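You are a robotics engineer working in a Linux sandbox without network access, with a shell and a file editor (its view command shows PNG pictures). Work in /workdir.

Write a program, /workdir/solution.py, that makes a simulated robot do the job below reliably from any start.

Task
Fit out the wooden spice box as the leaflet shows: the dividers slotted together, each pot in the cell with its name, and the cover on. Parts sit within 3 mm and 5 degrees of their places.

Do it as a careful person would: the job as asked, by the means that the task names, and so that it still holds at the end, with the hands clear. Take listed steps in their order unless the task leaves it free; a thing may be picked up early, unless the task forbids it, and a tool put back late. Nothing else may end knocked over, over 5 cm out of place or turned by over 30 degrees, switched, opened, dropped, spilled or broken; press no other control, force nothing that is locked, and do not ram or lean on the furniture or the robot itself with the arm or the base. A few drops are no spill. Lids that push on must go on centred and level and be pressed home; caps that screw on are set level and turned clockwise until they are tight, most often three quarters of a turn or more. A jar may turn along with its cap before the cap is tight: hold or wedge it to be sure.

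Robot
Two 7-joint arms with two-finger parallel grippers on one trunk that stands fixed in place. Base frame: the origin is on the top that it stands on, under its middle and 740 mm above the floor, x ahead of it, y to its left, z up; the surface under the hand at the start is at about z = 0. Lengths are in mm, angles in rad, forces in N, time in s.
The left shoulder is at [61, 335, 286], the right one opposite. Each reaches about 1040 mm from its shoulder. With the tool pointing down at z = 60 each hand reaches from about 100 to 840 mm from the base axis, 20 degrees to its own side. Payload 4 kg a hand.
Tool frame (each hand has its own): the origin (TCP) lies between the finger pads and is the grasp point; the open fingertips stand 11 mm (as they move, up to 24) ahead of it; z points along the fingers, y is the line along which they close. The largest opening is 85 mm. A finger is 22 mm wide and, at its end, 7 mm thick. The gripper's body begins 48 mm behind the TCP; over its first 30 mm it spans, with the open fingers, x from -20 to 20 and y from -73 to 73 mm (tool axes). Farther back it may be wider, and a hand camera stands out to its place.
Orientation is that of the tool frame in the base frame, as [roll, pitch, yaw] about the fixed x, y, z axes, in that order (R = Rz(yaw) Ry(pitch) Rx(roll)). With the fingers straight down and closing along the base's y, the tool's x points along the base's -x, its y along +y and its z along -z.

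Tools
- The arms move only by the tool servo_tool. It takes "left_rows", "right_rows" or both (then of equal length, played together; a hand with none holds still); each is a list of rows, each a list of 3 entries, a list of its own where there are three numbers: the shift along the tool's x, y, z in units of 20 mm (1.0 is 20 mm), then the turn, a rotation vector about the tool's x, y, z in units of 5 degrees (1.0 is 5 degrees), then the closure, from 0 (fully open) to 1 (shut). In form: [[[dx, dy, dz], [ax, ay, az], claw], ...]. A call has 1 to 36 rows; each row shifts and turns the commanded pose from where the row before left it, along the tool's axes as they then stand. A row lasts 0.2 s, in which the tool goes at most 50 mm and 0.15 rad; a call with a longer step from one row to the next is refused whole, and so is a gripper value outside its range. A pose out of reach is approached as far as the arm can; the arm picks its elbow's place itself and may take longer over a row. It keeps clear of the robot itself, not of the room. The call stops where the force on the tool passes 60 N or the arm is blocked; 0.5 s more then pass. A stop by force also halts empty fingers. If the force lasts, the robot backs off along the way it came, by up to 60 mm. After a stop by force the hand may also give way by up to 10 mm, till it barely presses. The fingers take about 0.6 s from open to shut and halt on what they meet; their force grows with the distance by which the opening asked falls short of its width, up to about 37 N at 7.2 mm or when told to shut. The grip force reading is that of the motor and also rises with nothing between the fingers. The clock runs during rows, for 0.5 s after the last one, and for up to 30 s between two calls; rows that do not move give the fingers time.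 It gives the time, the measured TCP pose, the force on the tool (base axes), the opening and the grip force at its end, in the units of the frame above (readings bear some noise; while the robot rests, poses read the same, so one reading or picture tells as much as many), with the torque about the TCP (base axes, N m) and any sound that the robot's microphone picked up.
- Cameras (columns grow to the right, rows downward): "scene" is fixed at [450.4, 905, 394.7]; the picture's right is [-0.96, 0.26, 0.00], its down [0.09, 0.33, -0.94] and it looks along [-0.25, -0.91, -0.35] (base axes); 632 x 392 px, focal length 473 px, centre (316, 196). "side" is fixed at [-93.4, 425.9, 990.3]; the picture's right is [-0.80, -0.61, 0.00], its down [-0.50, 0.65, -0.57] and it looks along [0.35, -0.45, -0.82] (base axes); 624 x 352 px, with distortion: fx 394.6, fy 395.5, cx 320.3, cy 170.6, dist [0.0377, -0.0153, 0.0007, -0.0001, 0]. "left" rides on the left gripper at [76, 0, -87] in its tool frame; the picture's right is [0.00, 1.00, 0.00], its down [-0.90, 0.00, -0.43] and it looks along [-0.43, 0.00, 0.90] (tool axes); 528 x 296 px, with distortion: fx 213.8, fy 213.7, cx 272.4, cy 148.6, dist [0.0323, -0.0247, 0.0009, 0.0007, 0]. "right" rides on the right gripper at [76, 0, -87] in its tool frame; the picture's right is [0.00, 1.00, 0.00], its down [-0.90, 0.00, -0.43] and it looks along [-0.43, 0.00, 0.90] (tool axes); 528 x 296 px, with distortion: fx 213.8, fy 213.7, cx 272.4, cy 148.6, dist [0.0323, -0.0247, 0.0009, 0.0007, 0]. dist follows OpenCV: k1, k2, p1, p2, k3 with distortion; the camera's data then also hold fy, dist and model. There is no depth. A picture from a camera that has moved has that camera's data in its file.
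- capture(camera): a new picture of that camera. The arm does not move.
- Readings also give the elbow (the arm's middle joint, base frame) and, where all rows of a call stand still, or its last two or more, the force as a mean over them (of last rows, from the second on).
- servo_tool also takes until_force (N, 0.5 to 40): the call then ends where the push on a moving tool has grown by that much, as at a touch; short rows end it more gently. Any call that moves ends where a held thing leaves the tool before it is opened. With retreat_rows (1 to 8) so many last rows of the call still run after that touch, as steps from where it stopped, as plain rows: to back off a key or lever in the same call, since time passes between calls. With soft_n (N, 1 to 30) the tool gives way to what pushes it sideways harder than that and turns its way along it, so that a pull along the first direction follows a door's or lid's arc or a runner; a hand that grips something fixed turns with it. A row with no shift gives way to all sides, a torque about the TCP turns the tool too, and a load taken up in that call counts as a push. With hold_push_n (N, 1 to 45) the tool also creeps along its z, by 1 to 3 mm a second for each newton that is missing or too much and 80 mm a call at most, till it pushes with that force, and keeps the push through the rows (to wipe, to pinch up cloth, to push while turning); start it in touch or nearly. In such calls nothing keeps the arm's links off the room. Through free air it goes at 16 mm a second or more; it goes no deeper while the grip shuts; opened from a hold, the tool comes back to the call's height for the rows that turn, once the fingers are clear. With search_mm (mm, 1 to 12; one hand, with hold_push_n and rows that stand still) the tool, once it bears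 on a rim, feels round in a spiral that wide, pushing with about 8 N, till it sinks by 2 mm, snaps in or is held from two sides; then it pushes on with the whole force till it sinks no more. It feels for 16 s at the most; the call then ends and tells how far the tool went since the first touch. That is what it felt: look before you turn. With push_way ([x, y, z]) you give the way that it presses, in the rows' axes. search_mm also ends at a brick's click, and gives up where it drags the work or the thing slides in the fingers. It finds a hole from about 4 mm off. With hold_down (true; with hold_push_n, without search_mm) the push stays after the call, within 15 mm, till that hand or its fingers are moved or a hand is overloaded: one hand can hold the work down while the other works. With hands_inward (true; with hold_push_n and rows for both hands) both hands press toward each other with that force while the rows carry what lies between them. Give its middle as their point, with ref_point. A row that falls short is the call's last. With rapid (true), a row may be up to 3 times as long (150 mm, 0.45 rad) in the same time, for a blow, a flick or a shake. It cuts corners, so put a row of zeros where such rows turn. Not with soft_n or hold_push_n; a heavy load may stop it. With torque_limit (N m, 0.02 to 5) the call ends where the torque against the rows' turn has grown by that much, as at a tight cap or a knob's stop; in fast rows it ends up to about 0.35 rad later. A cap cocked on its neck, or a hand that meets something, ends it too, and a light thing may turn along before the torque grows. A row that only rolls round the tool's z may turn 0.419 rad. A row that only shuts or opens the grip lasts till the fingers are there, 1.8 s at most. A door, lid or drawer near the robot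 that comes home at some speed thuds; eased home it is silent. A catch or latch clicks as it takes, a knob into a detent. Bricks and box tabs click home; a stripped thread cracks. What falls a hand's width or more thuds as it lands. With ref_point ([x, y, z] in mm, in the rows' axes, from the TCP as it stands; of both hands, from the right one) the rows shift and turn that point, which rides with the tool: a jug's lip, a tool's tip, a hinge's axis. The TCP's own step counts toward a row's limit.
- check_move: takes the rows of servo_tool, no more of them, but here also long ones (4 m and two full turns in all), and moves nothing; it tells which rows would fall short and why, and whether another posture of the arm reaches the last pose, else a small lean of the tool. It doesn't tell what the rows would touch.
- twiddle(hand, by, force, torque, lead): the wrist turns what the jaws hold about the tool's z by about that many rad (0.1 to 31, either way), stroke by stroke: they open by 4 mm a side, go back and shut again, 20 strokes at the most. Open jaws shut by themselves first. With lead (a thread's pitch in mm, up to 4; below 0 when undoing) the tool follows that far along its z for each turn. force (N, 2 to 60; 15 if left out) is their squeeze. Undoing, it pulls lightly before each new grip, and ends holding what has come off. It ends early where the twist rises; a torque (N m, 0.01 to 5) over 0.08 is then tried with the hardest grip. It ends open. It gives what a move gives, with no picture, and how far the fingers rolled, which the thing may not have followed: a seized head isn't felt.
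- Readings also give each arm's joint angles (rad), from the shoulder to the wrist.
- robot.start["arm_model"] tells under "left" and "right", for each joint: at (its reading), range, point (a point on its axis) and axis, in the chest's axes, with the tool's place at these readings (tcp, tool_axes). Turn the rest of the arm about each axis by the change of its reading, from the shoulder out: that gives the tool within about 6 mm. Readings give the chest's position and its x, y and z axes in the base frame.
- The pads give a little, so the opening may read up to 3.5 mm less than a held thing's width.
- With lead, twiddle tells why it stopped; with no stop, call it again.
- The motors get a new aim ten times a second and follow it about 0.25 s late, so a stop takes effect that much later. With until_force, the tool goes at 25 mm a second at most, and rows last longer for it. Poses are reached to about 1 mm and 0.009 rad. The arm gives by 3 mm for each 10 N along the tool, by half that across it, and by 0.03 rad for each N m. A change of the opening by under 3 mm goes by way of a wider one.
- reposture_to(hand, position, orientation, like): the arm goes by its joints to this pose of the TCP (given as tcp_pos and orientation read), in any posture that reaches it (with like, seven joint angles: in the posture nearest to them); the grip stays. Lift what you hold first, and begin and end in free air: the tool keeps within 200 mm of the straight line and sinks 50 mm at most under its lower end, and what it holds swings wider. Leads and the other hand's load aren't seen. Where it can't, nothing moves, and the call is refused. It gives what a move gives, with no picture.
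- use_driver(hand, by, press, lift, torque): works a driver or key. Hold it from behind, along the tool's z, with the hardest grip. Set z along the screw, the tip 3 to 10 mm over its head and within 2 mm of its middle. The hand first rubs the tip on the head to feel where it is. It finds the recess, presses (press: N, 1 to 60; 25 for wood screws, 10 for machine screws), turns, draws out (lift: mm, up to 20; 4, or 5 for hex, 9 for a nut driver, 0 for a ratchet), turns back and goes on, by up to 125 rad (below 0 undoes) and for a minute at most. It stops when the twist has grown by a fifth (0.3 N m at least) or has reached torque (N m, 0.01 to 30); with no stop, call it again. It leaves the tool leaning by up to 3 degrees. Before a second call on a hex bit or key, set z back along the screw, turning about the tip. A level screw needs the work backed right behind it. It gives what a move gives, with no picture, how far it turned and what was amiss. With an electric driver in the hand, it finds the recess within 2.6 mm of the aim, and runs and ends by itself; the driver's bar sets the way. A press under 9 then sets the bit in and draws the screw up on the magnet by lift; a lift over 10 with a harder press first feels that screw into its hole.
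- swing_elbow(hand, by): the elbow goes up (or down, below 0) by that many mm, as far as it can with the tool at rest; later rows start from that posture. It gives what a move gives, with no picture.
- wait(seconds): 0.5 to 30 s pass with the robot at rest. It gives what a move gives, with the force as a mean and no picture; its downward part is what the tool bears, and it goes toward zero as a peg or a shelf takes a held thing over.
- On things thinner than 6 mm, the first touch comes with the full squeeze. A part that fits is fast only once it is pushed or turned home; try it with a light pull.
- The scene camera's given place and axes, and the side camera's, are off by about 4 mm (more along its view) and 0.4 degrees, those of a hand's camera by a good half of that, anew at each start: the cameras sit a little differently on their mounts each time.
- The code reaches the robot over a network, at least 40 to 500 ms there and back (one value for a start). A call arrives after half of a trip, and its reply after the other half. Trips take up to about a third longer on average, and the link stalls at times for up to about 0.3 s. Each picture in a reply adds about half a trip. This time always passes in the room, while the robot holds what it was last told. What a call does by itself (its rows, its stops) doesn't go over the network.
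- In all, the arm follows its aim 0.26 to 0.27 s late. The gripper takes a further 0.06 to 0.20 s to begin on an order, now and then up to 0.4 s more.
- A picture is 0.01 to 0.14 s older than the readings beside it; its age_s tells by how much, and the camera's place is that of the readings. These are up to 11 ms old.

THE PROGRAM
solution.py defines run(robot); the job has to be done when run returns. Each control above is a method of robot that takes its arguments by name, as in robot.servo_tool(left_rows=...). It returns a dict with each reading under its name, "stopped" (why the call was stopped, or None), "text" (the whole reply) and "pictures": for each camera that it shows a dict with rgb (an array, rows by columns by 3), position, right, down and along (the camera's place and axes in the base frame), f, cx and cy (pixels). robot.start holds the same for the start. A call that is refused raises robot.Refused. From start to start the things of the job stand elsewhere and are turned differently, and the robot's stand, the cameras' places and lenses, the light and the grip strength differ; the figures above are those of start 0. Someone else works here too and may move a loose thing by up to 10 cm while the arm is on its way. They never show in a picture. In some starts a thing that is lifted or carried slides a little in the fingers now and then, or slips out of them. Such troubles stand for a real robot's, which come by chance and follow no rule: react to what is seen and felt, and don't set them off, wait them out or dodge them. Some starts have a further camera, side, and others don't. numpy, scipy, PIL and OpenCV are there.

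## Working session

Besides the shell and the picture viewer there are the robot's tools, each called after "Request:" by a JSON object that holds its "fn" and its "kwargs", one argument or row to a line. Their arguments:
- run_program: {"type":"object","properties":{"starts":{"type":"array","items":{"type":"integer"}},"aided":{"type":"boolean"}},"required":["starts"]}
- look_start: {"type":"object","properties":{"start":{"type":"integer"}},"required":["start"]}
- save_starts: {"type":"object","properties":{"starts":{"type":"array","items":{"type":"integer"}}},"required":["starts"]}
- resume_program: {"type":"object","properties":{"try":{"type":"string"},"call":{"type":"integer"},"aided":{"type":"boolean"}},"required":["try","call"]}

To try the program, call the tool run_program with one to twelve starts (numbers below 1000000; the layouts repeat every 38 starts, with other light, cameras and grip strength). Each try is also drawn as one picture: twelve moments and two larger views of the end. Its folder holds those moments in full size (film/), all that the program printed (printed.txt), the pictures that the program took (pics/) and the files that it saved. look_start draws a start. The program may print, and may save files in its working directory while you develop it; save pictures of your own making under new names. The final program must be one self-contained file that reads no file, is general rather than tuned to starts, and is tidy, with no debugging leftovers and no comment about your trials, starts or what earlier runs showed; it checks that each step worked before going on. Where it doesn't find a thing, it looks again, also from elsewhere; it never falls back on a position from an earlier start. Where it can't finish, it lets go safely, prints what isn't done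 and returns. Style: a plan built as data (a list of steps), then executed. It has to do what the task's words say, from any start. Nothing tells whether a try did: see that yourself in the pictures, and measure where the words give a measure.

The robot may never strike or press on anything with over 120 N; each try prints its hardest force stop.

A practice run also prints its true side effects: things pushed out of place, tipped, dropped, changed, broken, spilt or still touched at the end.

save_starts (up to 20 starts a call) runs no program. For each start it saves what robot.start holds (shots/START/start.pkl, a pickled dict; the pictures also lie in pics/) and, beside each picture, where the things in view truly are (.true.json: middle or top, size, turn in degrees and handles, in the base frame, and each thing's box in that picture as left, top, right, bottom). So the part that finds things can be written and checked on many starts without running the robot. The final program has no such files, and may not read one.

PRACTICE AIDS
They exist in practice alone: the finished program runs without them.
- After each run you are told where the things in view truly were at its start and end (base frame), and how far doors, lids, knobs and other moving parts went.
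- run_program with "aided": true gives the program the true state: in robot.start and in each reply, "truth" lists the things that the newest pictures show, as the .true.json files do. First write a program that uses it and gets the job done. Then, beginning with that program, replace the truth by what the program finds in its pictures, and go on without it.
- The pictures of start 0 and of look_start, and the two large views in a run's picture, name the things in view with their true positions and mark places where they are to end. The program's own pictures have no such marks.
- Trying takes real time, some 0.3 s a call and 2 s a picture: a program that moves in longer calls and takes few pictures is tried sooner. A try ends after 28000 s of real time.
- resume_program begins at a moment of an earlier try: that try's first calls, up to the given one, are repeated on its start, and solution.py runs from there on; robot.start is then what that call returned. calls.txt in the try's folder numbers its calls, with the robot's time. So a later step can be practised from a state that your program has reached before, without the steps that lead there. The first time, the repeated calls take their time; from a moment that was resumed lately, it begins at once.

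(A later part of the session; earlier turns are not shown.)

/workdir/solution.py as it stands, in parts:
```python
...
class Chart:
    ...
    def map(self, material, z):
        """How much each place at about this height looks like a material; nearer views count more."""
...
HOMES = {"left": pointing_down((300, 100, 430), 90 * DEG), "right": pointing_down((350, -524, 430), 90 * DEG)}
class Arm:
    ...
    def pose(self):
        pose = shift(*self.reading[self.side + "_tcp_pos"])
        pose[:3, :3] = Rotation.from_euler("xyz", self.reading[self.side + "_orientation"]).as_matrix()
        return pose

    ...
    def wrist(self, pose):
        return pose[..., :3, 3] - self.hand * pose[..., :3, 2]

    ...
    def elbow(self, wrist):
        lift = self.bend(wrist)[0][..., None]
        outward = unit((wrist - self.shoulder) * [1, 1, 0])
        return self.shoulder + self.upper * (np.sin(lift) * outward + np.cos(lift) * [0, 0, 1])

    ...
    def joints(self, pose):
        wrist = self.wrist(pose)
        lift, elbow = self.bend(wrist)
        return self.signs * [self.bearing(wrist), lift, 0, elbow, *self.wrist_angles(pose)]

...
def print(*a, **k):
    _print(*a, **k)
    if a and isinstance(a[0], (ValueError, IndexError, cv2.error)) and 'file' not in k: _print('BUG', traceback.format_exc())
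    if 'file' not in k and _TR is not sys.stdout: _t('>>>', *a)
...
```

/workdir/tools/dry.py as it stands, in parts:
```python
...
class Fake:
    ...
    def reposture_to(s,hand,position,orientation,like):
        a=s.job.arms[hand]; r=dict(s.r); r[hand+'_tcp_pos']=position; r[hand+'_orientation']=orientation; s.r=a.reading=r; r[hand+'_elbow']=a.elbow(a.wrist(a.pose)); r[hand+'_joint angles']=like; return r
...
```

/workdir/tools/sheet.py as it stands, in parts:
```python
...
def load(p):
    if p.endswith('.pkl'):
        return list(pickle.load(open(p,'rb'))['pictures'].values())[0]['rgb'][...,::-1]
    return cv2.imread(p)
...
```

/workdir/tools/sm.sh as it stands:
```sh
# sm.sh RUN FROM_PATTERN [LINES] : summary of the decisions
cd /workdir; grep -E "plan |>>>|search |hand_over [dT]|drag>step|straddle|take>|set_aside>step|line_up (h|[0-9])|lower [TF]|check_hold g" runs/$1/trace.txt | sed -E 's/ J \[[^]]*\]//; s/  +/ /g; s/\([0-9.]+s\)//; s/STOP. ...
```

Request:
{"fn": "run_program", "kwargs": {
  "starts": [1,8,32,33,34,37,36,27,20,18],
  "aided": true
}}

```text
start 1: the program ran to its end; ended at 574 s after 250 calls; force stops 0; side effects: none; picture: runs/028_start1/film.png
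truly, at the start (base frame, mm): wooden spice box middle [307.0, -130.0, 19.0], turned -142.0 degrees; long divider middle [415.0, 350.0, 25.0], turned -90.0 degrees; short divider middle [367.0, 350.0, 25.0], turned -90.0 degrees; short divider middle [463.0, 350.0, 25.0], turned -90.0 degrees; turmeric pot middle [548.0, -483.0, 24.0], turned -106.0 degrees; chilli pot middle [255.0, -313.0, 24.0], turned 96.0 degrees; cardamom pot middle [268.0, -392.0, 24.0], turned 79.0 degrees; salt pot middle [364.0, -549.0, 30.0], turned -74.0 degrees; mustard pot middle [286.0, -521.0, 24.0], turned -165.0 degrees; cumin pot middle [479.0, -320.0, 36.0], turned -156.0 degrees; glazed cover middle [261.0, 149.0, 37.0], turned -32.0 degrees; spice box leaflet middle [651.0, -120.0, 133.0], turned -89.0 degrees; jar board middle [415.0, -400.0, 6.0], turned -90.0 degrees; divider board middle [415.0, 230.0, 11.0], turned -90.0 degrees
truly, at the end (base frame, mm): wooden spice box middle [307.0, -131.0, 19.0], turned -142.0 degrees; long divider middle [307.0, -131.0, 21.0], turned 38.0 degrees; short divider middle [282.0, -151.0, 21.0], turned -52.0 degrees; short divider middle [333.0, -111.0, 21.0], turned -52.0 degrees; turmeric pot middle [548.0, -483.0, 24.0], turned -106.0 degrees; chilli pot middle [255.0, -313.0, 24.0], turned 96.0 degrees; cardamom pot middle [268.0, -392.0, 24.0], turned 79.0 degrees; salt pot middle [364.0, -549.0, 30.0], turned -74.0 degrees; mustard pot middle [286.0, -521.0, 24.0], turned -165.0 degrees; cumin pot middle [479.0, -320.0, 36.0], turned -156.0 degrees; glazed cover middle [261.0, 149.0, 37.0], turned -32.0 degrees; jar board middle [415.0, -400.0, 6.0], turned -90.0 degrees
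TEST DROP long divider
the long divider is not between the fingers
Done: install the long divider
TEST DROP left divider
the left divider is not between the fingers
Done: install the left divider
TEST DROP right divider
the right divider is not between the fingers
Done: install the right divider
clock 574 calls 250 cpu 55

start 8: the program ran to its end; ended at 511 s after 279 calls; force stops 0; side effects: none; picture: runs/028_start8/film.png
truly, at the start (base frame, mm): wooden spice box middle [399.0, -279.0, 19.0], turned -45.0 degrees; long divider middle [122.0, 114.0, 25.0], turned -47.0 degrees; short divider middle [87.0, 81.0, 25.0], turned -47.0 degrees; short divider middle [157.0, 147.0, 25.0], turned -47.0 degrees; turmeric pot middle [524.0, -244.0, 24.0], turned 127.0 degrees; chilli pot middle [706.0, -488.0, 36.0], turned -144.0 degrees; cardamom pot middle [722.0, -295.0, 24.0], turned 62.0 degrees; salt pot middle [448.0, -463.0, 24.0], turned -60.0 degrees; mustard pot middle [696.0, -632.0, 24.0], turned -155.0 degrees; cumin pot middle [678.0, -385.0, 36.0], turned -25.0 degrees; glazed cover middle [251.0, -76.0, 42.0], turned 147.0 degrees; spice box leaflet middle [546.0, 1.0, 133.0], turned -43.0 degrees; divider board middle [204.0, 27.0, 11.0], turned -47.0 degrees
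truly, at the end (base frame, mm): wooden spice box middle [400.0, -280.0, 19.0], turned -45.0 degrees; long divider middle [400.0, -280.0, 21.0], turned -45.0 degrees; short divider middle [423.0, -303.0, 21.0], turned -135.0 degrees; short divider middle [377.0, -258.0, 21.0], turned -135.0 degrees; turmeric pot middle [524.0, -244.0, 24.0], turned 127.0 degrees; chilli pot middle [706.0, -488.0, 36.0], turned -144.0 degrees; cardamom pot middle [722.0, -295.0, 24.0], turned 62.0 degrees; salt pot middle [448.0, -463.0, 24.0], turned -60.0 degrees; mustard pot middle [696.0, -632.0, 24.0], turned -155.0 degrees; cumin pot middle [678.0, -385.0, 36.0], turned -25.0 degrees; glazed cover middle [251.0, -76.0, 42.0], turned 147.0 degrees
TEST DROP long divider
the long divider is not between the fingers
Done: install the long divider
TEST DROP left divider
the left divider is not between the fingers
Done: install the left divider
TEST DROP right divider
the right divider is not between the fingers
Done: install the right divider
clock 511 calls 279 cpu 54

start 32: the program ran to its end; ended at 534 s after 270 calls; force stops 0; side effects: none; picture: runs/028_start32/film.png
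truly, at the start (base frame, mm): wooden spice box middle [235.0, -129.0, 19.0], turned -87.0 degrees; long divider middle [289.0, 352.0, 25.0], turned -87.0 degrees; short divider middle [241.0, 350.0, 25.0], turned -87.0 degrees; short divider middle [337.0, 355.0, 25.0], turned -87.0 degrees; turmeric pot middle [322.0, -566.0, 24.0], turned -149.0 degrees; chilli pot middle [322.0, -410.0, 36.0], turned 46.0 degrees; cardamom pot middle [451.0, -359.0, 24.0], turned 125.0 degrees; salt pot middle [370.0, -176.0, 24.0], turned -120.0 degrees; mustard pot middle [197.0, -540.0, 24.0], turned 156.0 degrees; cumin pot middle [158.0, -287.0, 24.0], turned 162.0 degrees; glazed cover middle [186.0, 110.0, 39.0], turned -1.0 degrees; spice box leaflet middle [541.0, -33.0, 133.0], turned -89.0 degrees; jar board middle [315.0, -400.0, 6.0], turned -90.0 degrees
truly, at the end (base frame, mm): wooden spice box middle [235.0, -129.0, 19.0], turned -88.0 degrees; long divider middle [235.0, -130.0, 21.0], turned -88.0 degrees; short divider middle [236.0, -162.0, 21.0], turned -177.0 degrees; short divider middle [234.0, -97.0, 21.0], turned -178.0 degrees; turmeric pot middle [322.0, -566.0, 24.0], turned -149.0 degrees; chilli pot middle [322.0, -410.0, 36.0], turned 46.0 degrees; cardamom pot middle [451.0, -359.0, 24.0], turned 125.0 degrees; salt pot middle [370.0, -176.0, 24.0], turned -120.0 degrees; mustard pot middle [197.0, -540.0, 24.0], turned 156.0 degrees; cumin pot middle [158.0, -287.0, 24.0], turned 162.0 degrees; glazed cover middle [187.0, 110.0, 39.0], turned -1.0 degrees; jar board middle [315.0, -400.0, 6.0], turned -90.0 degrees
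TEST DROP long divider
the long divider is not between the fingers
Done: install the long divider
TEST DROP left divider
the left divider is not between the fingers
Done: install the left divider
TEST DROP right divider
the right divider is not between the fingers
Done: install the right divider
clock 534 calls 270 cpu 68

start 33: the program ran to its end; ended at 460 s after 252 calls; force stops 0; side effects: none; picture: runs/028_start33/film.png
truly, at the start (base frame, mm): wooden spice box middle [394.0, -287.0, 19.0], turned -58.0 degrees; long divider middle [123.0, 121.0, 25.0], turned -43.0 degrees; short divider middle [91.0, 86.0, 25.0], turned -43.0 degrees; short divider middle [156.0, 156.0, 25.0], turned -43.0 degrees; turmeric pot middle [695.0, -541.0, 36.0], turned 128.0 degrees; chilli pot middle [517.0, -487.0, 24.0], turned -139.0 degrees; cardamom pot middle [579.0, -274.0, 30.0], turned 28.0 degrees; salt pot middle [587.0, -557.0, 24.0], turned 100.0 degrees; mustard pot middle [831.0, -451.0, 24.0], turned -3.0 degrees; cumin pot middle [718.0, -380.0, 36.0], turned 157.0 degrees; glazed cover middle [265.0, -52.0, 42.0], turned 140.0 degrees; spice box leaflet middle [565.0, -17.0, 133.0], turned -47.0 degrees; divider board middle [211.0, 39.0, 11.0], turned -43.0 degrees
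truly, at the end (base frame, mm): wooden spice box middle [394.0, -287.0, 19.0], turned -58.0 degrees; long divider middle [394.0, -287.0, 21.0], turned -58.0 degrees; short divider middle [411.0, -314.0, 21.0], turned -148.0 degrees; short divider middle [378.0, -260.0, 21.0], turned -148.0 degrees; turmeric pot middle [695.0, -541.0, 36.0], turned 128.0 degrees; chilli pot middle [517.0, -487.0, 24.0], turned -139.0 degrees; cardamom pot middle [579.0, -274.0, 30.0], turned 28.0 degrees; salt pot middle [587.0, -557.0, 24.0], turned 100.0 degrees; mustard pot middle [831.0, -451.0, 24.0], turned -3.0 degrees; cumin pot middle [718.0, -380.0, 36.0], turned 157.0 degrees; glazed cover middle [265.0, -52.0, 42.0], turned 140.0 degrees
TEST DROP long divider
the long divider is not between the fingers
Done: install the long divider
TEST DROP left divider
the left divider is not between the fingers
Done: install the left divider
TEST DROP right divider
the right divider is not between the fingers
Done: install the right divider
clock 460 calls 252 cpu 44

start 34: the program ran to its end; ended at 532 s after 255 calls; force stops 0; side effects: none; picture: runs/028_start34/film.png
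truly, at the start (base frame, mm): wooden spice box middle [280.0, -128.0, 19.0], turned 39.0 degrees; long divider middle [428.0, 353.0, 25.0], turned -88.0 degrees; short divider middle [380.0, 351.0, 25.0], turned -88.0 degrees; short divider middle [476.0, 355.0, 25.0], turned -88.0 degrees; turmeric pot middle [473.0, -262.0, 32.0], turned -137.0 degrees; chilli pot middle [446.0, -198.0, 24.0], turned -89.0 degrees; cardamom pot middle [345.0, -422.0, 36.0], turned -173.0 degrees; salt pot middle [350.0, -498.0, 36.0], turned 150.0 degrees; mustard pot middle [543.0, -496.0, 24.0], turned -133.0 degrees; cumin pot middle [288.0, -334.0, 24.0], turned 29.0 degrees; glazed cover middle [275.0, 103.0, 36.0], turned 178.0 degrees; jar board middle [415.0, -400.0, 6.0], turned -90.0 degrees; spice box leaflet middle [642.0, -79.0, 133.0], turned -89.0 degrees; divider board middle [432.0, 233.0, 11.0], turned -88.0 degrees
truly, at the end (base frame, mm): wooden spice box middle [280.0, -128.0, 19.0], turned 39.0 degrees; long divider middle [280.0, -127.0, 21.0], turned -141.0 degrees; short divider middle [305.0, -107.0, 21.0], turned -51.0 degrees; short divider middle [255.0, -147.0, 21.0], turned -51.0 degrees; turmeric pot middle [473.0, -262.0, 32.0], turned -137.0 degrees; chilli pot middle [446.0, -198.0, 24.0], turned -89.0 degrees; cardamom pot middle [345.0, -422.0, 36.0], turned -173.0 degrees; salt pot middle [350.0, -498.0, 36.0], turned 150.0 degrees; mustard pot middle [543.0, -496.0, 24.0], turned -133.0 degrees; cumin pot middle [288.0, -334.0, 24.0], turned 29.0 degrees; glazed cover middle [275.0, 103.0, 36.0], turned 178.0 degrees; jar board middle [415.0, -400.0, 6.0], turned -90.0 degrees
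TEST DROP long divider
the long divider is not between the fingers
the long divider has moved
the long divider is not between the fingers
Done: install the long divider
TEST DROP left divider
the left divider is not between the fingers
Done: install the left divider
TEST DROP right divider
the right divider is not between the fingers
Done: install the right divider
clock 532 calls 255 cpu 49

start 37: the program ran to its end; ended at 595 s after 287 calls; force stops 0; side effects: none; picture: runs/028_start37/film.png
truly, at the start (base frame, mm): wooden spice box middle [433.0, -274.0, 19.0], turned 133.0 degrees; long divider middle [116.0, 119.0, 25.0], turned -43.0 degrees; short divider middle [83.0, 84.0, 25.0], turned -43.0 degrees; short divider middle [149.0, 154.0, 25.0], turned -43.0 degrees; turmeric pot middle [680.0, -286.0, 28.0], turned 141.0 degrees; chilli pot middle [795.0, -376.0, 24.0], turned -97.0 degrees; cardamom pot middle [696.0, -537.0, 36.0], turned 12.0 degrees; salt pot middle [624.0, -488.0, 36.0], turned 125.0 degrees; mustard pot middle [601.0, -325.0, 36.0], turned 31.0 degrees; cumin pot middle [497.0, -438.0, 24.0], turned 35.0 degrees; glazed cover middle [262.0, -61.0, 42.0], turned 138.0 degrees; spice box leaflet middle [582.0, -15.0, 133.0], turned -45.0 degrees; jar board middle [647.0, -414.0, 6.0], turned -45.0 degrees
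truly, at the end (base frame, mm): wooden spice box middle [433.0, -274.0, 19.0], turned 133.0 degrees; long divider middle [433.0, -274.0, 21.0], turned 133.0 degrees; short divider middle [412.0, -250.0, 21.0], turned 43.0 degrees; short divider middle [455.0, -297.0, 21.0], turned 43.0 degrees; turmeric pot middle [680.0, -286.0, 28.0], turned 141.0 degrees; chilli pot middle [795.0, -376.0, 24.0], turned -97.0 degrees; cardamom pot middle [696.0, -537.0, 36.0], turned 12.0 degrees; salt pot middle [624.0, -488.0, 36.0], turned 125.0 degrees; mustard pot middle [601.0, -325.0, 36.0], turned 31.0 degrees; cumin pot middle [497.0, -438.0, 24.0], turned 35.0 degrees; glazed cover middle [262.0, -61.0, 42.0], turned 138.0 degrees
TEST DROP long divider
the long divider is not between the fingers
Done: install the long divider
TEST DROP left divider
the left divider is not between the fingers
Done: install the left divider
TEST DROP right divider
the right divider is not between the fingers
the right divider is not between the fingers
Done: install the right divider
clock 595 calls 287 cpu 65

start 36: the program ran to its end; ended at 499 s after 266 calls; force stops 0; side effects: none; picture: runs/028_start36/film.png
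truly, at the start (base frame, mm): wooden spice box middle [372.0, -108.0, 19.0], turned 3.0 degrees; long divider middle [405.0, 353.0, 25.0], turned -88.0 degrees; short divider middle [357.0, 351.0, 25.0], turned -88.0 degrees; short divider middle [453.0, 354.0, 25.0], turned -88.0 degrees; turmeric pot middle [550.0, -379.0, 24.0], turned -19.0 degrees; chilli pot middle [432.0, -399.0, 36.0], turned 33.0 degrees; cardamom pot middle [375.0, -277.0, 36.0], turned -133.0 degrees; salt pot middle [559.0, -467.0, 24.0], turned 100.0 degrees; mustard pot middle [276.0, -469.0, 24.0], turned 156.0 degrees; cumin pot middle [352.0, -576.0, 24.0], turned -65.0 degrees; glazed cover middle [251.0, 147.0, 36.0], turned -66.0 degrees; spice box leaflet middle [628.0, -62.0, 133.0], turned -90.0 degrees; jar board middle [415.0, -400.0, 6.0], turned -90.0 degrees; divider board middle [409.0, 233.0, 11.0], turned -88.0 degrees
truly, at the end (base frame, mm): wooden spice box middle [375.0, -108.0, 19.0], turned 4.0 degrees; long divider middle [375.0, -108.0, 21.0], turned 4.0 degrees; short divider middle [406.0, -105.0, 21.0], turned 94.0 degrees; short divider middle [343.0, -110.0, 21.0], turned 94.0 degrees; turmeric pot middle [550.0, -379.0, 24.0], turned -19.0 degrees; chilli pot middle [432.0, -399.0, 36.0], turned 33.0 degrees; cardamom pot middle [375.0, -277.0, 36.0], turned -133.0 degrees; salt pot middle [559.0, -467.0, 24.0], turned 100.0 degrees; mustard pot middle [276.0, -469.0, 24.0], turned 156.0 degrees; cumin pot middle [352.0, -576.0, 24.0], turned -65.0 degrees; glazed cover middle [251.0, 147.0, 36.0], turned -66.0 degrees; jar board middle [415.0, -400.0, 6.0], turned -90.0 degrees
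TEST DROP long divider
the long divider is not between the fingers
Done: install the long divider
TEST DROP left divider
the left divider is not between the fingers
the fingers met something at the left divider
the fingers met something at the left divider
the left divider has moved
Done: install the left divider
TEST DROP right divider
the right divider is not between the fingers
the right divider has moved
Done: install the right divider
clock 499 calls 266 cpu 49

start 27: the program ran to its end; ended at 550 s after 288 calls; force stops 0; side effects: none; picture: runs/028_start27/film.png
truly, at the start (base frame, mm): wooden spice box middle [231.0, -140.0, 19.0], turned -87.0 degrees; long divider middle [323.0, 352.0, 25.0], turned -92.0 degrees; short divider middle [275.0, 354.0, 25.0], turned -92.0 degrees; short divider middle [371.0, 350.0, 25.0], turned -92.0 degrees; turmeric pot middle [444.0, -352.0, 24.0], turned 13.0 degrees; chilli pot middle [179.0, -454.0, 25.0], turned 88.0 degrees; cardamom pot middle [257.0, -563.0, 24.0], turned -129.0 degrees; salt pot middle [361.0, -388.0, 36.0], turned 93.0 degrees; mustard pot middle [348.0, -309.0, 36.0], turned 56.0 degrees; cumin pot middle [183.0, -342.0, 24.0], turned -93.0 degrees; glazed cover middle [214.0, 119.0, 39.0], turned -90.0 degrees; spice box leaflet middle [536.0, -82.0, 133.0], turned -93.0 degrees; jar board middle [315.0, -400.0, 6.0], turned -90.0 degrees; divider board middle [318.0, 232.0, 11.0], turned -92.0 degrees
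truly, at the end (base frame, mm): wooden spice box middle [231.0, -140.0, 19.0], turned -87.0 degrees; long divider middle [231.0, -140.0, 21.0], turned 92.0 degrees; short divider middle [230.0, -108.0, 21.0], turned 3.0 degrees; short divider middle [232.0, -172.0, 21.0], turned 3.0 degrees; turmeric pot middle [444.0, -352.0, 24.0], turned 13.0 degrees; chilli pot middle [179.0, -454.0, 25.0], turned 88.0 degrees; cardamom pot middle [257.0, -563.0, 24.0], turned -129.0 degrees; salt pot middle [361.0, -388.0, 36.0], turned 93.0 degrees; mustard pot middle [348.0, -309.0, 36.0], turned 56.0 degrees; cumin pot middle [183.0, -342.0, 24.0], turned -93.0 degrees; glazed cover middle [214.0, 119.0, 39.0], turned -89.0 degrees; jar board middle [315.0, -400.0, 6.0], turned -90.0 degrees
TEST DROP long divider
the long divider is not between the fingers
Done: install the long divider
TEST DROP left divider
the left divider is not between the fingers
the left divider is not between the fingers
the left divider is not between the fingers
the left divider is not between the fingers
Done: install the left divider
TEST DROP right divider
the right divider is not between the fingers
Done: install the right divider
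clock 550 calls 288 cpu 59

start 20: the program ran to its end; ended at 667 s after 367 calls; force stops 0; side effects: none; picture: runs/028_start20/film.png
truly, at the start (base frame, mm): wooden spice box middle [358.0, -337.0, 19.0], turned -106.0 degrees; long divider middle [117.0, 107.0, 25.0], turned -46.0 degrees; short divider middle [83.0, 73.0, 25.0], turned -46.0 degrees; short divider middle [152.0, 140.0, 25.0], turned -46.0 degrees; turmeric pot middle [556.0, -255.0, 24.0], turned -111.0 degrees; chilli pot middle [738.0, -572.0, 24.0], turned -174.0 degrees; cardamom pot middle [440.0, -139.0, 24.0], turned 142.0 degrees; salt pot middle [518.0, -190.0, 24.0], turned 139.0 degrees; mustard pot middle [656.0, -627.0, 24.0], turned -76.0 degrees; cumin pot middle [727.0, -471.0, 36.0], turned 129.0 degrees; glazed cover middle [279.0, -61.0, 42.0], turned -46.0 degrees; spice box leaflet middle [548.0, 3.0, 133.0], turned -43.0 degrees; jar board middle [644.0, -454.0, 6.0], turned -59.0 degrees; divider board middle [201.0, 20.0, 11.0], turned -46.0 degrees
truly, at the end (base frame, mm): wooden spice box middle [357.0, -336.0, 19.0], turned -106.0 degrees; long divider middle [357.0, -336.0, 21.0], turned -105.0 degrees; short divider middle [349.0, -367.0, 21.0], turned 164.0 degrees; short divider middle [365.0, -305.0, 21.0], turned 165.0 degrees; turmeric pot middle [556.0, -255.0, 24.0], turned -111.0 degrees; chilli pot middle [738.0, -572.0, 24.0], turned -174.0 degrees; cardamom pot middle [440.0, -139.0, 24.0], turned 142.0 degrees; salt pot middle [518.0, -190.0, 24.0], turned 139.0 degrees; mustard pot middle [656.0, -627.0, 24.0], turned -76.0 degrees; cumin pot middle [727.0, -471.0, 36.0], turned 129.0 degrees; glazed cover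 middle [280.0, -61.0, 42.0], turned -46.0 degrees
the long divider is not between the fingers
TEST DROP long divider
the long divider is not between the fingers
Done: install the long divider
TEST DROP left divider
the left divider is not between the fingers
Done: install the left divider
TEST DROP right divider
the right divider is not between the fingers
the right divider is nowhere to be seen
the right divider has moved
the right divider is not between the fingers
Done: install the right divider
clock 667 calls 367 cpu 76

start 18: the program ran to its end; ended at 671 s after 312 calls; force stops 0; side effects: spice cross0 is still touched; picture: runs/028_start18/film.png
truly, at the start (base frame, mm): wooden spice box middle [335.0, -130.0, 19.0], turned -90.0 degrees; long divider middle [410.0, 339.0, 25.0], turned -92.0 degrees; short divider middle [362.0, 340.0, 25.0], turned -92.0 degrees; short divider middle [458.0, 337.0, 25.0], turned -92.0 degrees; turmeric pot middle [489.0, -369.0, 36.0], turned 29.0 degrees; chilli pot middle [475.0, -502.0, 36.0], turned -83.0 degrees; cardamom pot middle [385.0, -574.0, 24.0], turned -18.0 degrees; salt pot middle [242.0, -329.0, 24.0], turned -128.0 degrees; mustard pot middle [271.0, -421.0, 24.0], turned -35.0 degrees; cumin pot middle [315.0, -325.0, 31.0], turned 10.0 degrees; glazed cover middle [346.0, 119.0, 42.0], turned 166.0 degrees; spice box leaflet middle [630.0, -29.0, 133.0], turned -84.0 degrees; jar board middle [418.0, -395.0, 6.0], turned -88.0 degrees; divider board middle [406.0, 219.0, 11.0], turned -92.0 degrees
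truly, at the end (base frame, mm): wooden spice box middle [335.0, -130.0, 19.0], turned -90.0 degrees; long divider middle [335.0, -131.0, 21.0], turned 90.0 degrees; short divider middle [222.0, 31.0, 361.0], turned 0.0 degrees; short divider middle [335.0, -98.0, 21.0], turned -180.0 degrees; turmeric pot middle [489.0, -369.0, 36.0], turned 29.0 degrees; chilli pot middle [475.0, -502.0, 36.0], turned -83.0 degrees; cardamom pot middle [385.0, -574.0, 24.0], turned -18.0 degrees; salt pot middle [242.0, -329.0, 24.0], turned -128.0 degrees; mustard pot middle [271.0, -421.0, 24.0], turned -35.0 degrees; cumin pot middle [315.0, -325.0, 31.0], turned 10.0 degrees; glazed cover middle [347.0, 119.0, 42.0], turned 166.0 degrees; jar board middle [418.0, -395.0, 6.0], turned -88.0 degrees
TEST DROP long divider
the long divider is not between the fingers
Done: install the long divider
TEST DROP left divider
the left divider is not between the fingers
Done: install the left divider
TEST DROP right divider
the right divider is not between the fingers
the fingers met something at the right divider
the right divider is not between the fingers
the right divider is not between the fingers
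the right divider is not between the fingers
it found no way there; nothing moved
it found no way there; nothing moved
it found no way there; nothing moved
it found no way there; nothing moved
it found no way there; nothing moved
it found no way there; nothing moved
it found no way there; nothing moved
it found no way there; nothing moved
it found no way there; nothing moved
it found no way there; nothing moved
Not done: install the right divider
clock 670 calls 312 cpu 87
```

```bash
cd /workdir; W=150 bash tools/sm.sh 028_start18 "TEST DROP right" 30;  sed -E 's/  +/ /g' runs/028_start18/trace.txt | grep -B26 -A6 -m1 "REFUSED" | cut -c1-210
```

```text
>>> TEST DROP right divider
>>> the right divider is not between the fingers
 search right divider at [351.7 225.4] True [356.7 293.9 26.5 88.7 27.5] 
 plan right divider right open 0 least 0 tool [353.5 293.7 61.5] lean 0 
#177 373s install>drag>step r[7] [343. 273.5 61.2] gap 0.0 
 search right divider at [343.7 272.5] True [355.5 292.3 27.3 89.3 35.6] 
 plan right divider left open 30 least 0 tool [379.8 269.6 43.6] lean 58 
>>> the fingers met something at the right divider
 search right divider at [356.2 292. ] True [356.1 292.3 27.3 89.3 34.1] 
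 plan right divider right open 0 least 0 tool [352.2 292.1 61.9] lean 0 
#205 455s install>drag>step r[7] [338.9 271.9 56. ] gap 0.0 
 search right divider at [343.3 270.9] True [346. 289.2 20. 97.2 115.9] 
 plan right divider right open 34 least 0 tool [339.8 241.8 44.4] lean 26 
#220 485s install>pick_up>straddle r[12] [340.7 242.1 42.5] gap 34.0 STOP
#221 486s pick_up>take>set_opening r[1] [340.7 242.1 42.4] gap 0.2 
>>> the right divider is not between the fingers
 search right divider at [345.9 289.4] True [346.3 289.6 20. 99.5 116.2] 
 plan right divider right open 34 least 0 tool [343.5 232.4 44.9] lean 26 
#237 523s install>pick_up>straddle r[12] [345.6 234.2 42.5] gap 34.0 STOP
#238 525s pick_up>take>set_opening r[1] [345.6 234.4 42.4] gap 0.1 
>>> the right divider is not between the fingers
 search right divider at [347.5 290.2] True [346.3 290.3 20. 104.3 116.6] 
 plan right divider right open 34 least 0 tool [348.2 233. 44.9] lean 27 
#253 560s install>pick_up>straddle r[12] [350.8 233.3 42.3] gap 34.1 STOP
#254 562s pick_up>take>set_opening r[1] [350.3 233.8 42.6] gap 0.0 
>>> the right divider is not between the fingers
 search right divider at [346.8 291.3] True [346.7 290.4 19.9 110.9 116. ] 
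 plan right divider right open 34 least 0 tool [323.4 315.4 46.3] lean 28 
#269 598s install>pick_up>straddle r[12] [327.3 319.4 35.9] gap 34.0 
#270 600s pick_up>take>set_opening r[1] [327.2 319.4 36. ] gap 25.9 
#266 592s PIC right try_step>install>pick_up
 refine right divider 0.94 [346.5 289.4 19.9 111.1 116. ] (0.0s)
#267 595s install>pick_up>feel r[8] [323.3 315.7 47.3] F [ 0.6 -0.4 0.4] gap 34.0 J [ 1.2 1. -0.2 1.4 0.8 0.5 0. ] 
#268 595s PIC right try_step>install>pick_up
 refine right divider 0.89 [346.6 289.3 19.9 111. 116. ] (0.0s)
#269 598s install>pick_up>straddle r[12] [327.3 319.4 35.9] F [0.4 0.2 0.1] gap 34.0 J [ 1.2 1. -0.2 1.4 0.8 0.5 0. ] 
#270 600s pick_up>take>set_opening r[1] [327.2 319.4 36. ] F [0.4 0.3 0.2] gap 25.9 J [ 1.2 1. -0.2 1.4 0.8 0.5 0. ] 
#271 602s install>pick_up>step r[5] [327.9 320.2 65.8] F [-0.4 -1.1 -0.3] gap 25.9 J [ 1.2 0.9 -0.2 1.3 0.8 0.6 0.1] 
#272 607s go>travel>go r[20] [ 271.8 -107.1 262.8] F [0.6 1.2 0.1] gap 25.9 J [-0.5 0.3 -0.7 2.1 -0.7 1.1 0.8] 
#273 609s travel>go>straighten l[0] [443.1 -43.6 701.4] F [-0.6 -0.7 0.1] gap 30.1 J [ 0.2 -0. -0.6 1.1 -0. 1. 0. ] 
#274 613s hand_over>travel>go l[15] [169.1 -64.9 334.9] F [ 0.1 -0.4 -0.1] gap 28.2 J [ 0.3 -0.3 -1.1 2.2 0.3 0.4 0.8] 
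#275 613s PIC right install>hand_over>glance
#276 613s PIC left hand_over>check_hold>side_view
 side_view [ 1. 2.1 1.9 -0.3 0.2 -0. ] (0.2s)
 check_hold grip [-36.5 -0.2 12.1 -10.8 122.3 121.6] (0.3s)
#277 616s install>hand_over>slide l[5] [ 202.4 -104.7 284.4] F [ 0.4 -0.4 0.3] gap 28.2 J [-0.5 -0.3 -1.7 2.2 0.4 0.2 0.7] 
#278 619s install>hand_over>feel l[9] [ 215.4 -121. 263.8] F [0.6 0.3 0. ] gap 28.2 J [-0.7 -0.3 -1.9 2.2 0.4 0.1 0.8] 
#279 620s install>hand_over>set_opening l[1] [ 215.5 -120.7 263.4] F [0.8 1. 1.3] gap 3.9 J [-0.7 -0.3 -1.9 2.2 0.4 0.1 0.8] 
#280 622s hand_over>release>set_opening r[1] [ 271.7 -107. 262.8] F [ 0. 0.2 -0.7] gap 44.8 J [-0.5 0.3 -0.7 2.1 -0.7 1.1 0.8] 
#281 624s install>hand_over>slide r[6] [ 303.1 -171.8 332.1] F [ 1. -0.1 0.8] gap 44.8 J [-0.7 0.2 -0.7 1.9 -0.6 1.5 0.8] 
#282 625s hand_over>take>set_opening l[1] [ 215.2 -120.9 263.4] F [ 0.7 0.2 -0.1] gap 3.9 J [-0.7 -0.3 -1.9 2.2 0.4 0.1 0.8] 
 hand_over done (0.7s)
#283 628s travel>go>straighten r[0] [ 302.9 -172. 331.7] F [ 0.2 -0.3 0.4] gap 44.8 J [-0.1 0.2 -0. 1.9 -0.6 1.6 0.9] 
#284 632s park>travel>go r[19] [ 349.6 -523.8 429.3] F [ 0.3 -0.2 0.5] gap 44.8 J [-0.5 0.1 0.1 1.4 -0. 1.7 -1. ] 
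#285 638s go>travel>go l[25] [ 353.5 -162.2 134.1] F [0. 0.2 0.3] gap 3.9 J [-1.7 -1. -2.1 1.2 -0.8 1.3 -0.5] 
#286 642s travel>go>go_home l[12] [239.4 31.2 379.3] F [-0.1 0.7 -0.1] gap 3.9 J [-1.1 -0.3 -1.8 1.5 -0.2 1.6 -0.7] 
#287 reposture_to REFUSED it found no way there; nothing moved
>>> it found no way there; nothing moved
#288 643s carry_out>recover>step l[1] [239.5 31. 379.3] F [-0.2 0.1 -0.2] gap 3.9 J [-1.1 -0.3 -1.8 1.5 -0.2 1.6 -0.7] 
#289 645s carry_out>recover>step l[7] [239.5 31. 379.3] F [-0.3 0.9 -1.1] gap 3.9 J [-1.1 -0.3 -1.8 1.5 -0.2 1.6 -0.7] 
#290 reposture_to REFUSED it found no way there; nothing moved
>>> it found no way there; nothing moved
#291 646s carry_out>recover>step l[1] [239.5 31. 379.3] F [ 0.4 -0.2 -0.3] gap 3.9 J [-1.1 -0.3 -1.8 1.5 -0.2 1.6 -0.7] 
```

View /workdir/runs/028_start18/film.png

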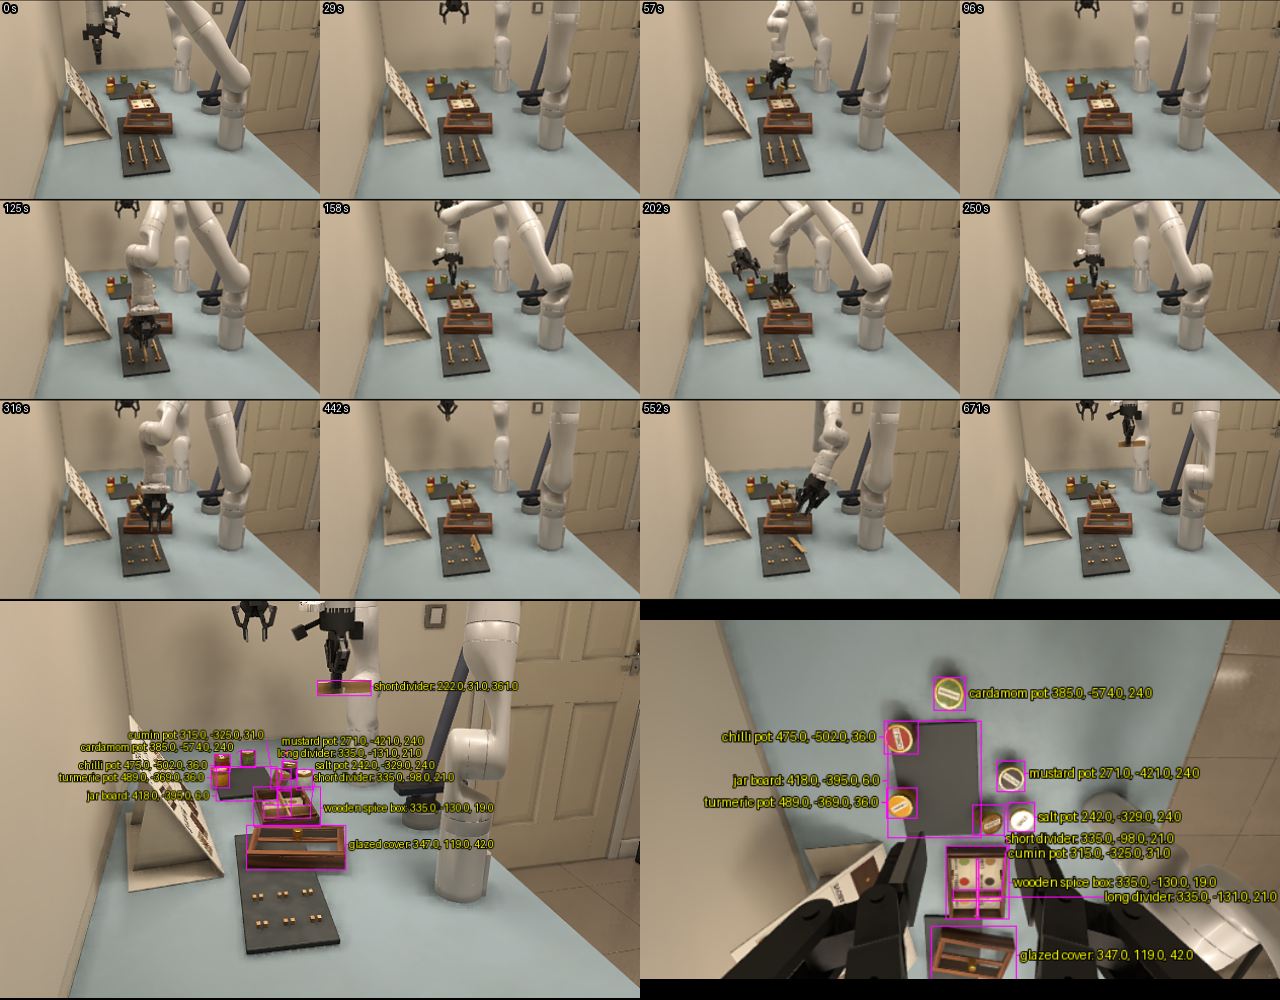

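```bash
cd /workdir && cat src/[a-z]_*.py > solution.py && cat >> solution.py <<'EOF'
np.set_printoptions(precision=2, suppress=True, linewidth=200)
def run(robot):
    import pickle
    st = pickle.load(open('/workdir/runs/028_start18/rec.pkl','rb'))[2]
    class R:
        start = st
    a = Arm(R, 'left'); a.robot = robot; a.reading = robot.start; a.opening = 0
    print(a.angles, a.signs, a.joints(a.pose), a.joints(HOMES['left']), a.reading['left_elbow'], a.elbow(a.wrist(a.pose)))
    def rep(tag, pose, like):
        k = dict(like=list(map(float, like))) if like is not None else {}
        try:
            a.reading = robot.reposture_to(hand='left', position=pose[:3, 3].tolist(), orientation=Rotation.from_matrix(pose[:3, :3]).as_euler("xyz").tolist(), **k)
            print(tag, 'ok', a.angles, a.pose[:3, 3], a.reading['left_elbow']); return True
        except robot.Refused as e:
            print(tag, 'refused', e)
    rep('home', HOMES['left'], a.joints(HOMES['left']))
    P = a.pose
    rep('half', P, (a.joints(P) + a.angles) / 2)
    rep('same', P, a.joints(P))
    for by in (200, -100):
        a.reading = robot.swing_elbow(hand='left', by=by); print('swing', by, a.angles, a.reading['left_elbow'], a.reading['stopped'])
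        rep('same', P, a.joints(P))
    rep('home', HOMES['left'], a.joints(HOMES['left']))
EOF
```

```text
(no output)
```

Request:
{"fn": "resume_program", "kwargs": {
  "try": "028_start18",
  "call": 286,
  "aided": true
}}

```text
start 18: the program ran to its end; ended at 660 s after 8 calls; force stops 0; side effects: spice cross0 is still touched; picture: runs/029_start18/film.png
truly, at the start (base frame, mm): wooden spice box middle [335.0, -130.0, 19.0], turned -90.0 degrees; long divider middle [410.0, 339.0, 25.0], turned -92.0 degrees; short divider middle [362.0, 340.0, 25.0], turned -92.0 degrees; short divider middle [458.0, 337.0, 25.0], turned -92.0 degrees; turmeric pot middle [489.0, -369.0, 36.0], turned 29.0 degrees; chilli pot middle [475.0, -502.0, 36.0], turned -83.0 degrees; cardamom pot middle [385.0, -574.0, 24.0], turned -18.0 degrees; salt pot middle [242.0, -329.0, 24.0], turned -128.0 degrees; mustard pot middle [271.0, -421.0, 24.0], turned -35.0 degrees; cumin pot middle [315.0, -325.0, 31.0], turned 10.0 degrees; glazed cover middle [346.0, 119.0, 42.0], turned 166.0 degrees; spice box leaflet middle [630.0, -29.0, 133.0], turned -84.0 degrees; jar board middle [418.0, -395.0, 6.0], turned -88.0 degrees; divider board middle [406.0, 219.0, 11.0], turned -92.0 degrees
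truly, at the end (base frame, mm): wooden spice box middle [335.0, -130.0, 19.0], turned -90.0 degrees; long divider middle [335.0, -131.0, 21.0], turned 90.0 degrees; short divider middle [300.0, 118.0, 411.0], turned -90.0 degrees; short divider middle [335.0, -98.0, 21.0], turned -180.0 degrees; turmeric pot middle [489.0, -369.0, 36.0], turned 29.0 degrees; chilli pot middle [475.0, -502.0, 36.0], turned -83.0 degrees; cardamom pot middle [385.0, -574.0, 24.0], turned -18.0 degrees; salt pot middle [242.0, -329.0, 24.0], turned -128.0 degrees; mustard pot middle [271.0, -421.0, 24.0], turned -35.0 degrees; cumin pot middle [315.0, -325.0, 31.0], turned 10.0 degrees; glazed cover middle [347.0, 119.0, 42.0], turned 166.0 degrees; jar board middle [418.0, -395.0, 6.0], turned -88.0 degrees
[-1.12 -0.26 -1.8   1.51 -0.25  1.57 -0.69] [-1.  1.  1.  1.  1.  1.  1.] [ 1.03  0.08  0.    1.54  0.    1.52 -1.04] [0.76 0.05 0.   1.42 0.   1.68 0.81] [-4.5, 233.9, 691.7] [ 77.64 300.42 705.13]
home refused it found no way there; nothing moved
half refused it found no way there; nothing moved
same refused it found no way there; nothing moved
swing 200 [-1.23 -0.19 -1.99  1.52 -0.18  1.54 -0.77] [18.2, 254.5, 699.2] None
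same refused it found no way there; nothing moved
swing -100 [-1.18 -0.73 -1.15  1.52 -0.7   1.89 -0.12] [-59.6, 69.0, 595.0] None
same ok [ 0.97  0.08 -0.07  1.54  0.01  1.52 -1.04] [239.2  31.1 379.5] [85.5, 305.5, 703.3]
home ok [ 0.72  0.05 -0.04  1.42  0.    1.68  0.81] [300.  100.2 430. ] [79.8, 319.9, 704.2]
```

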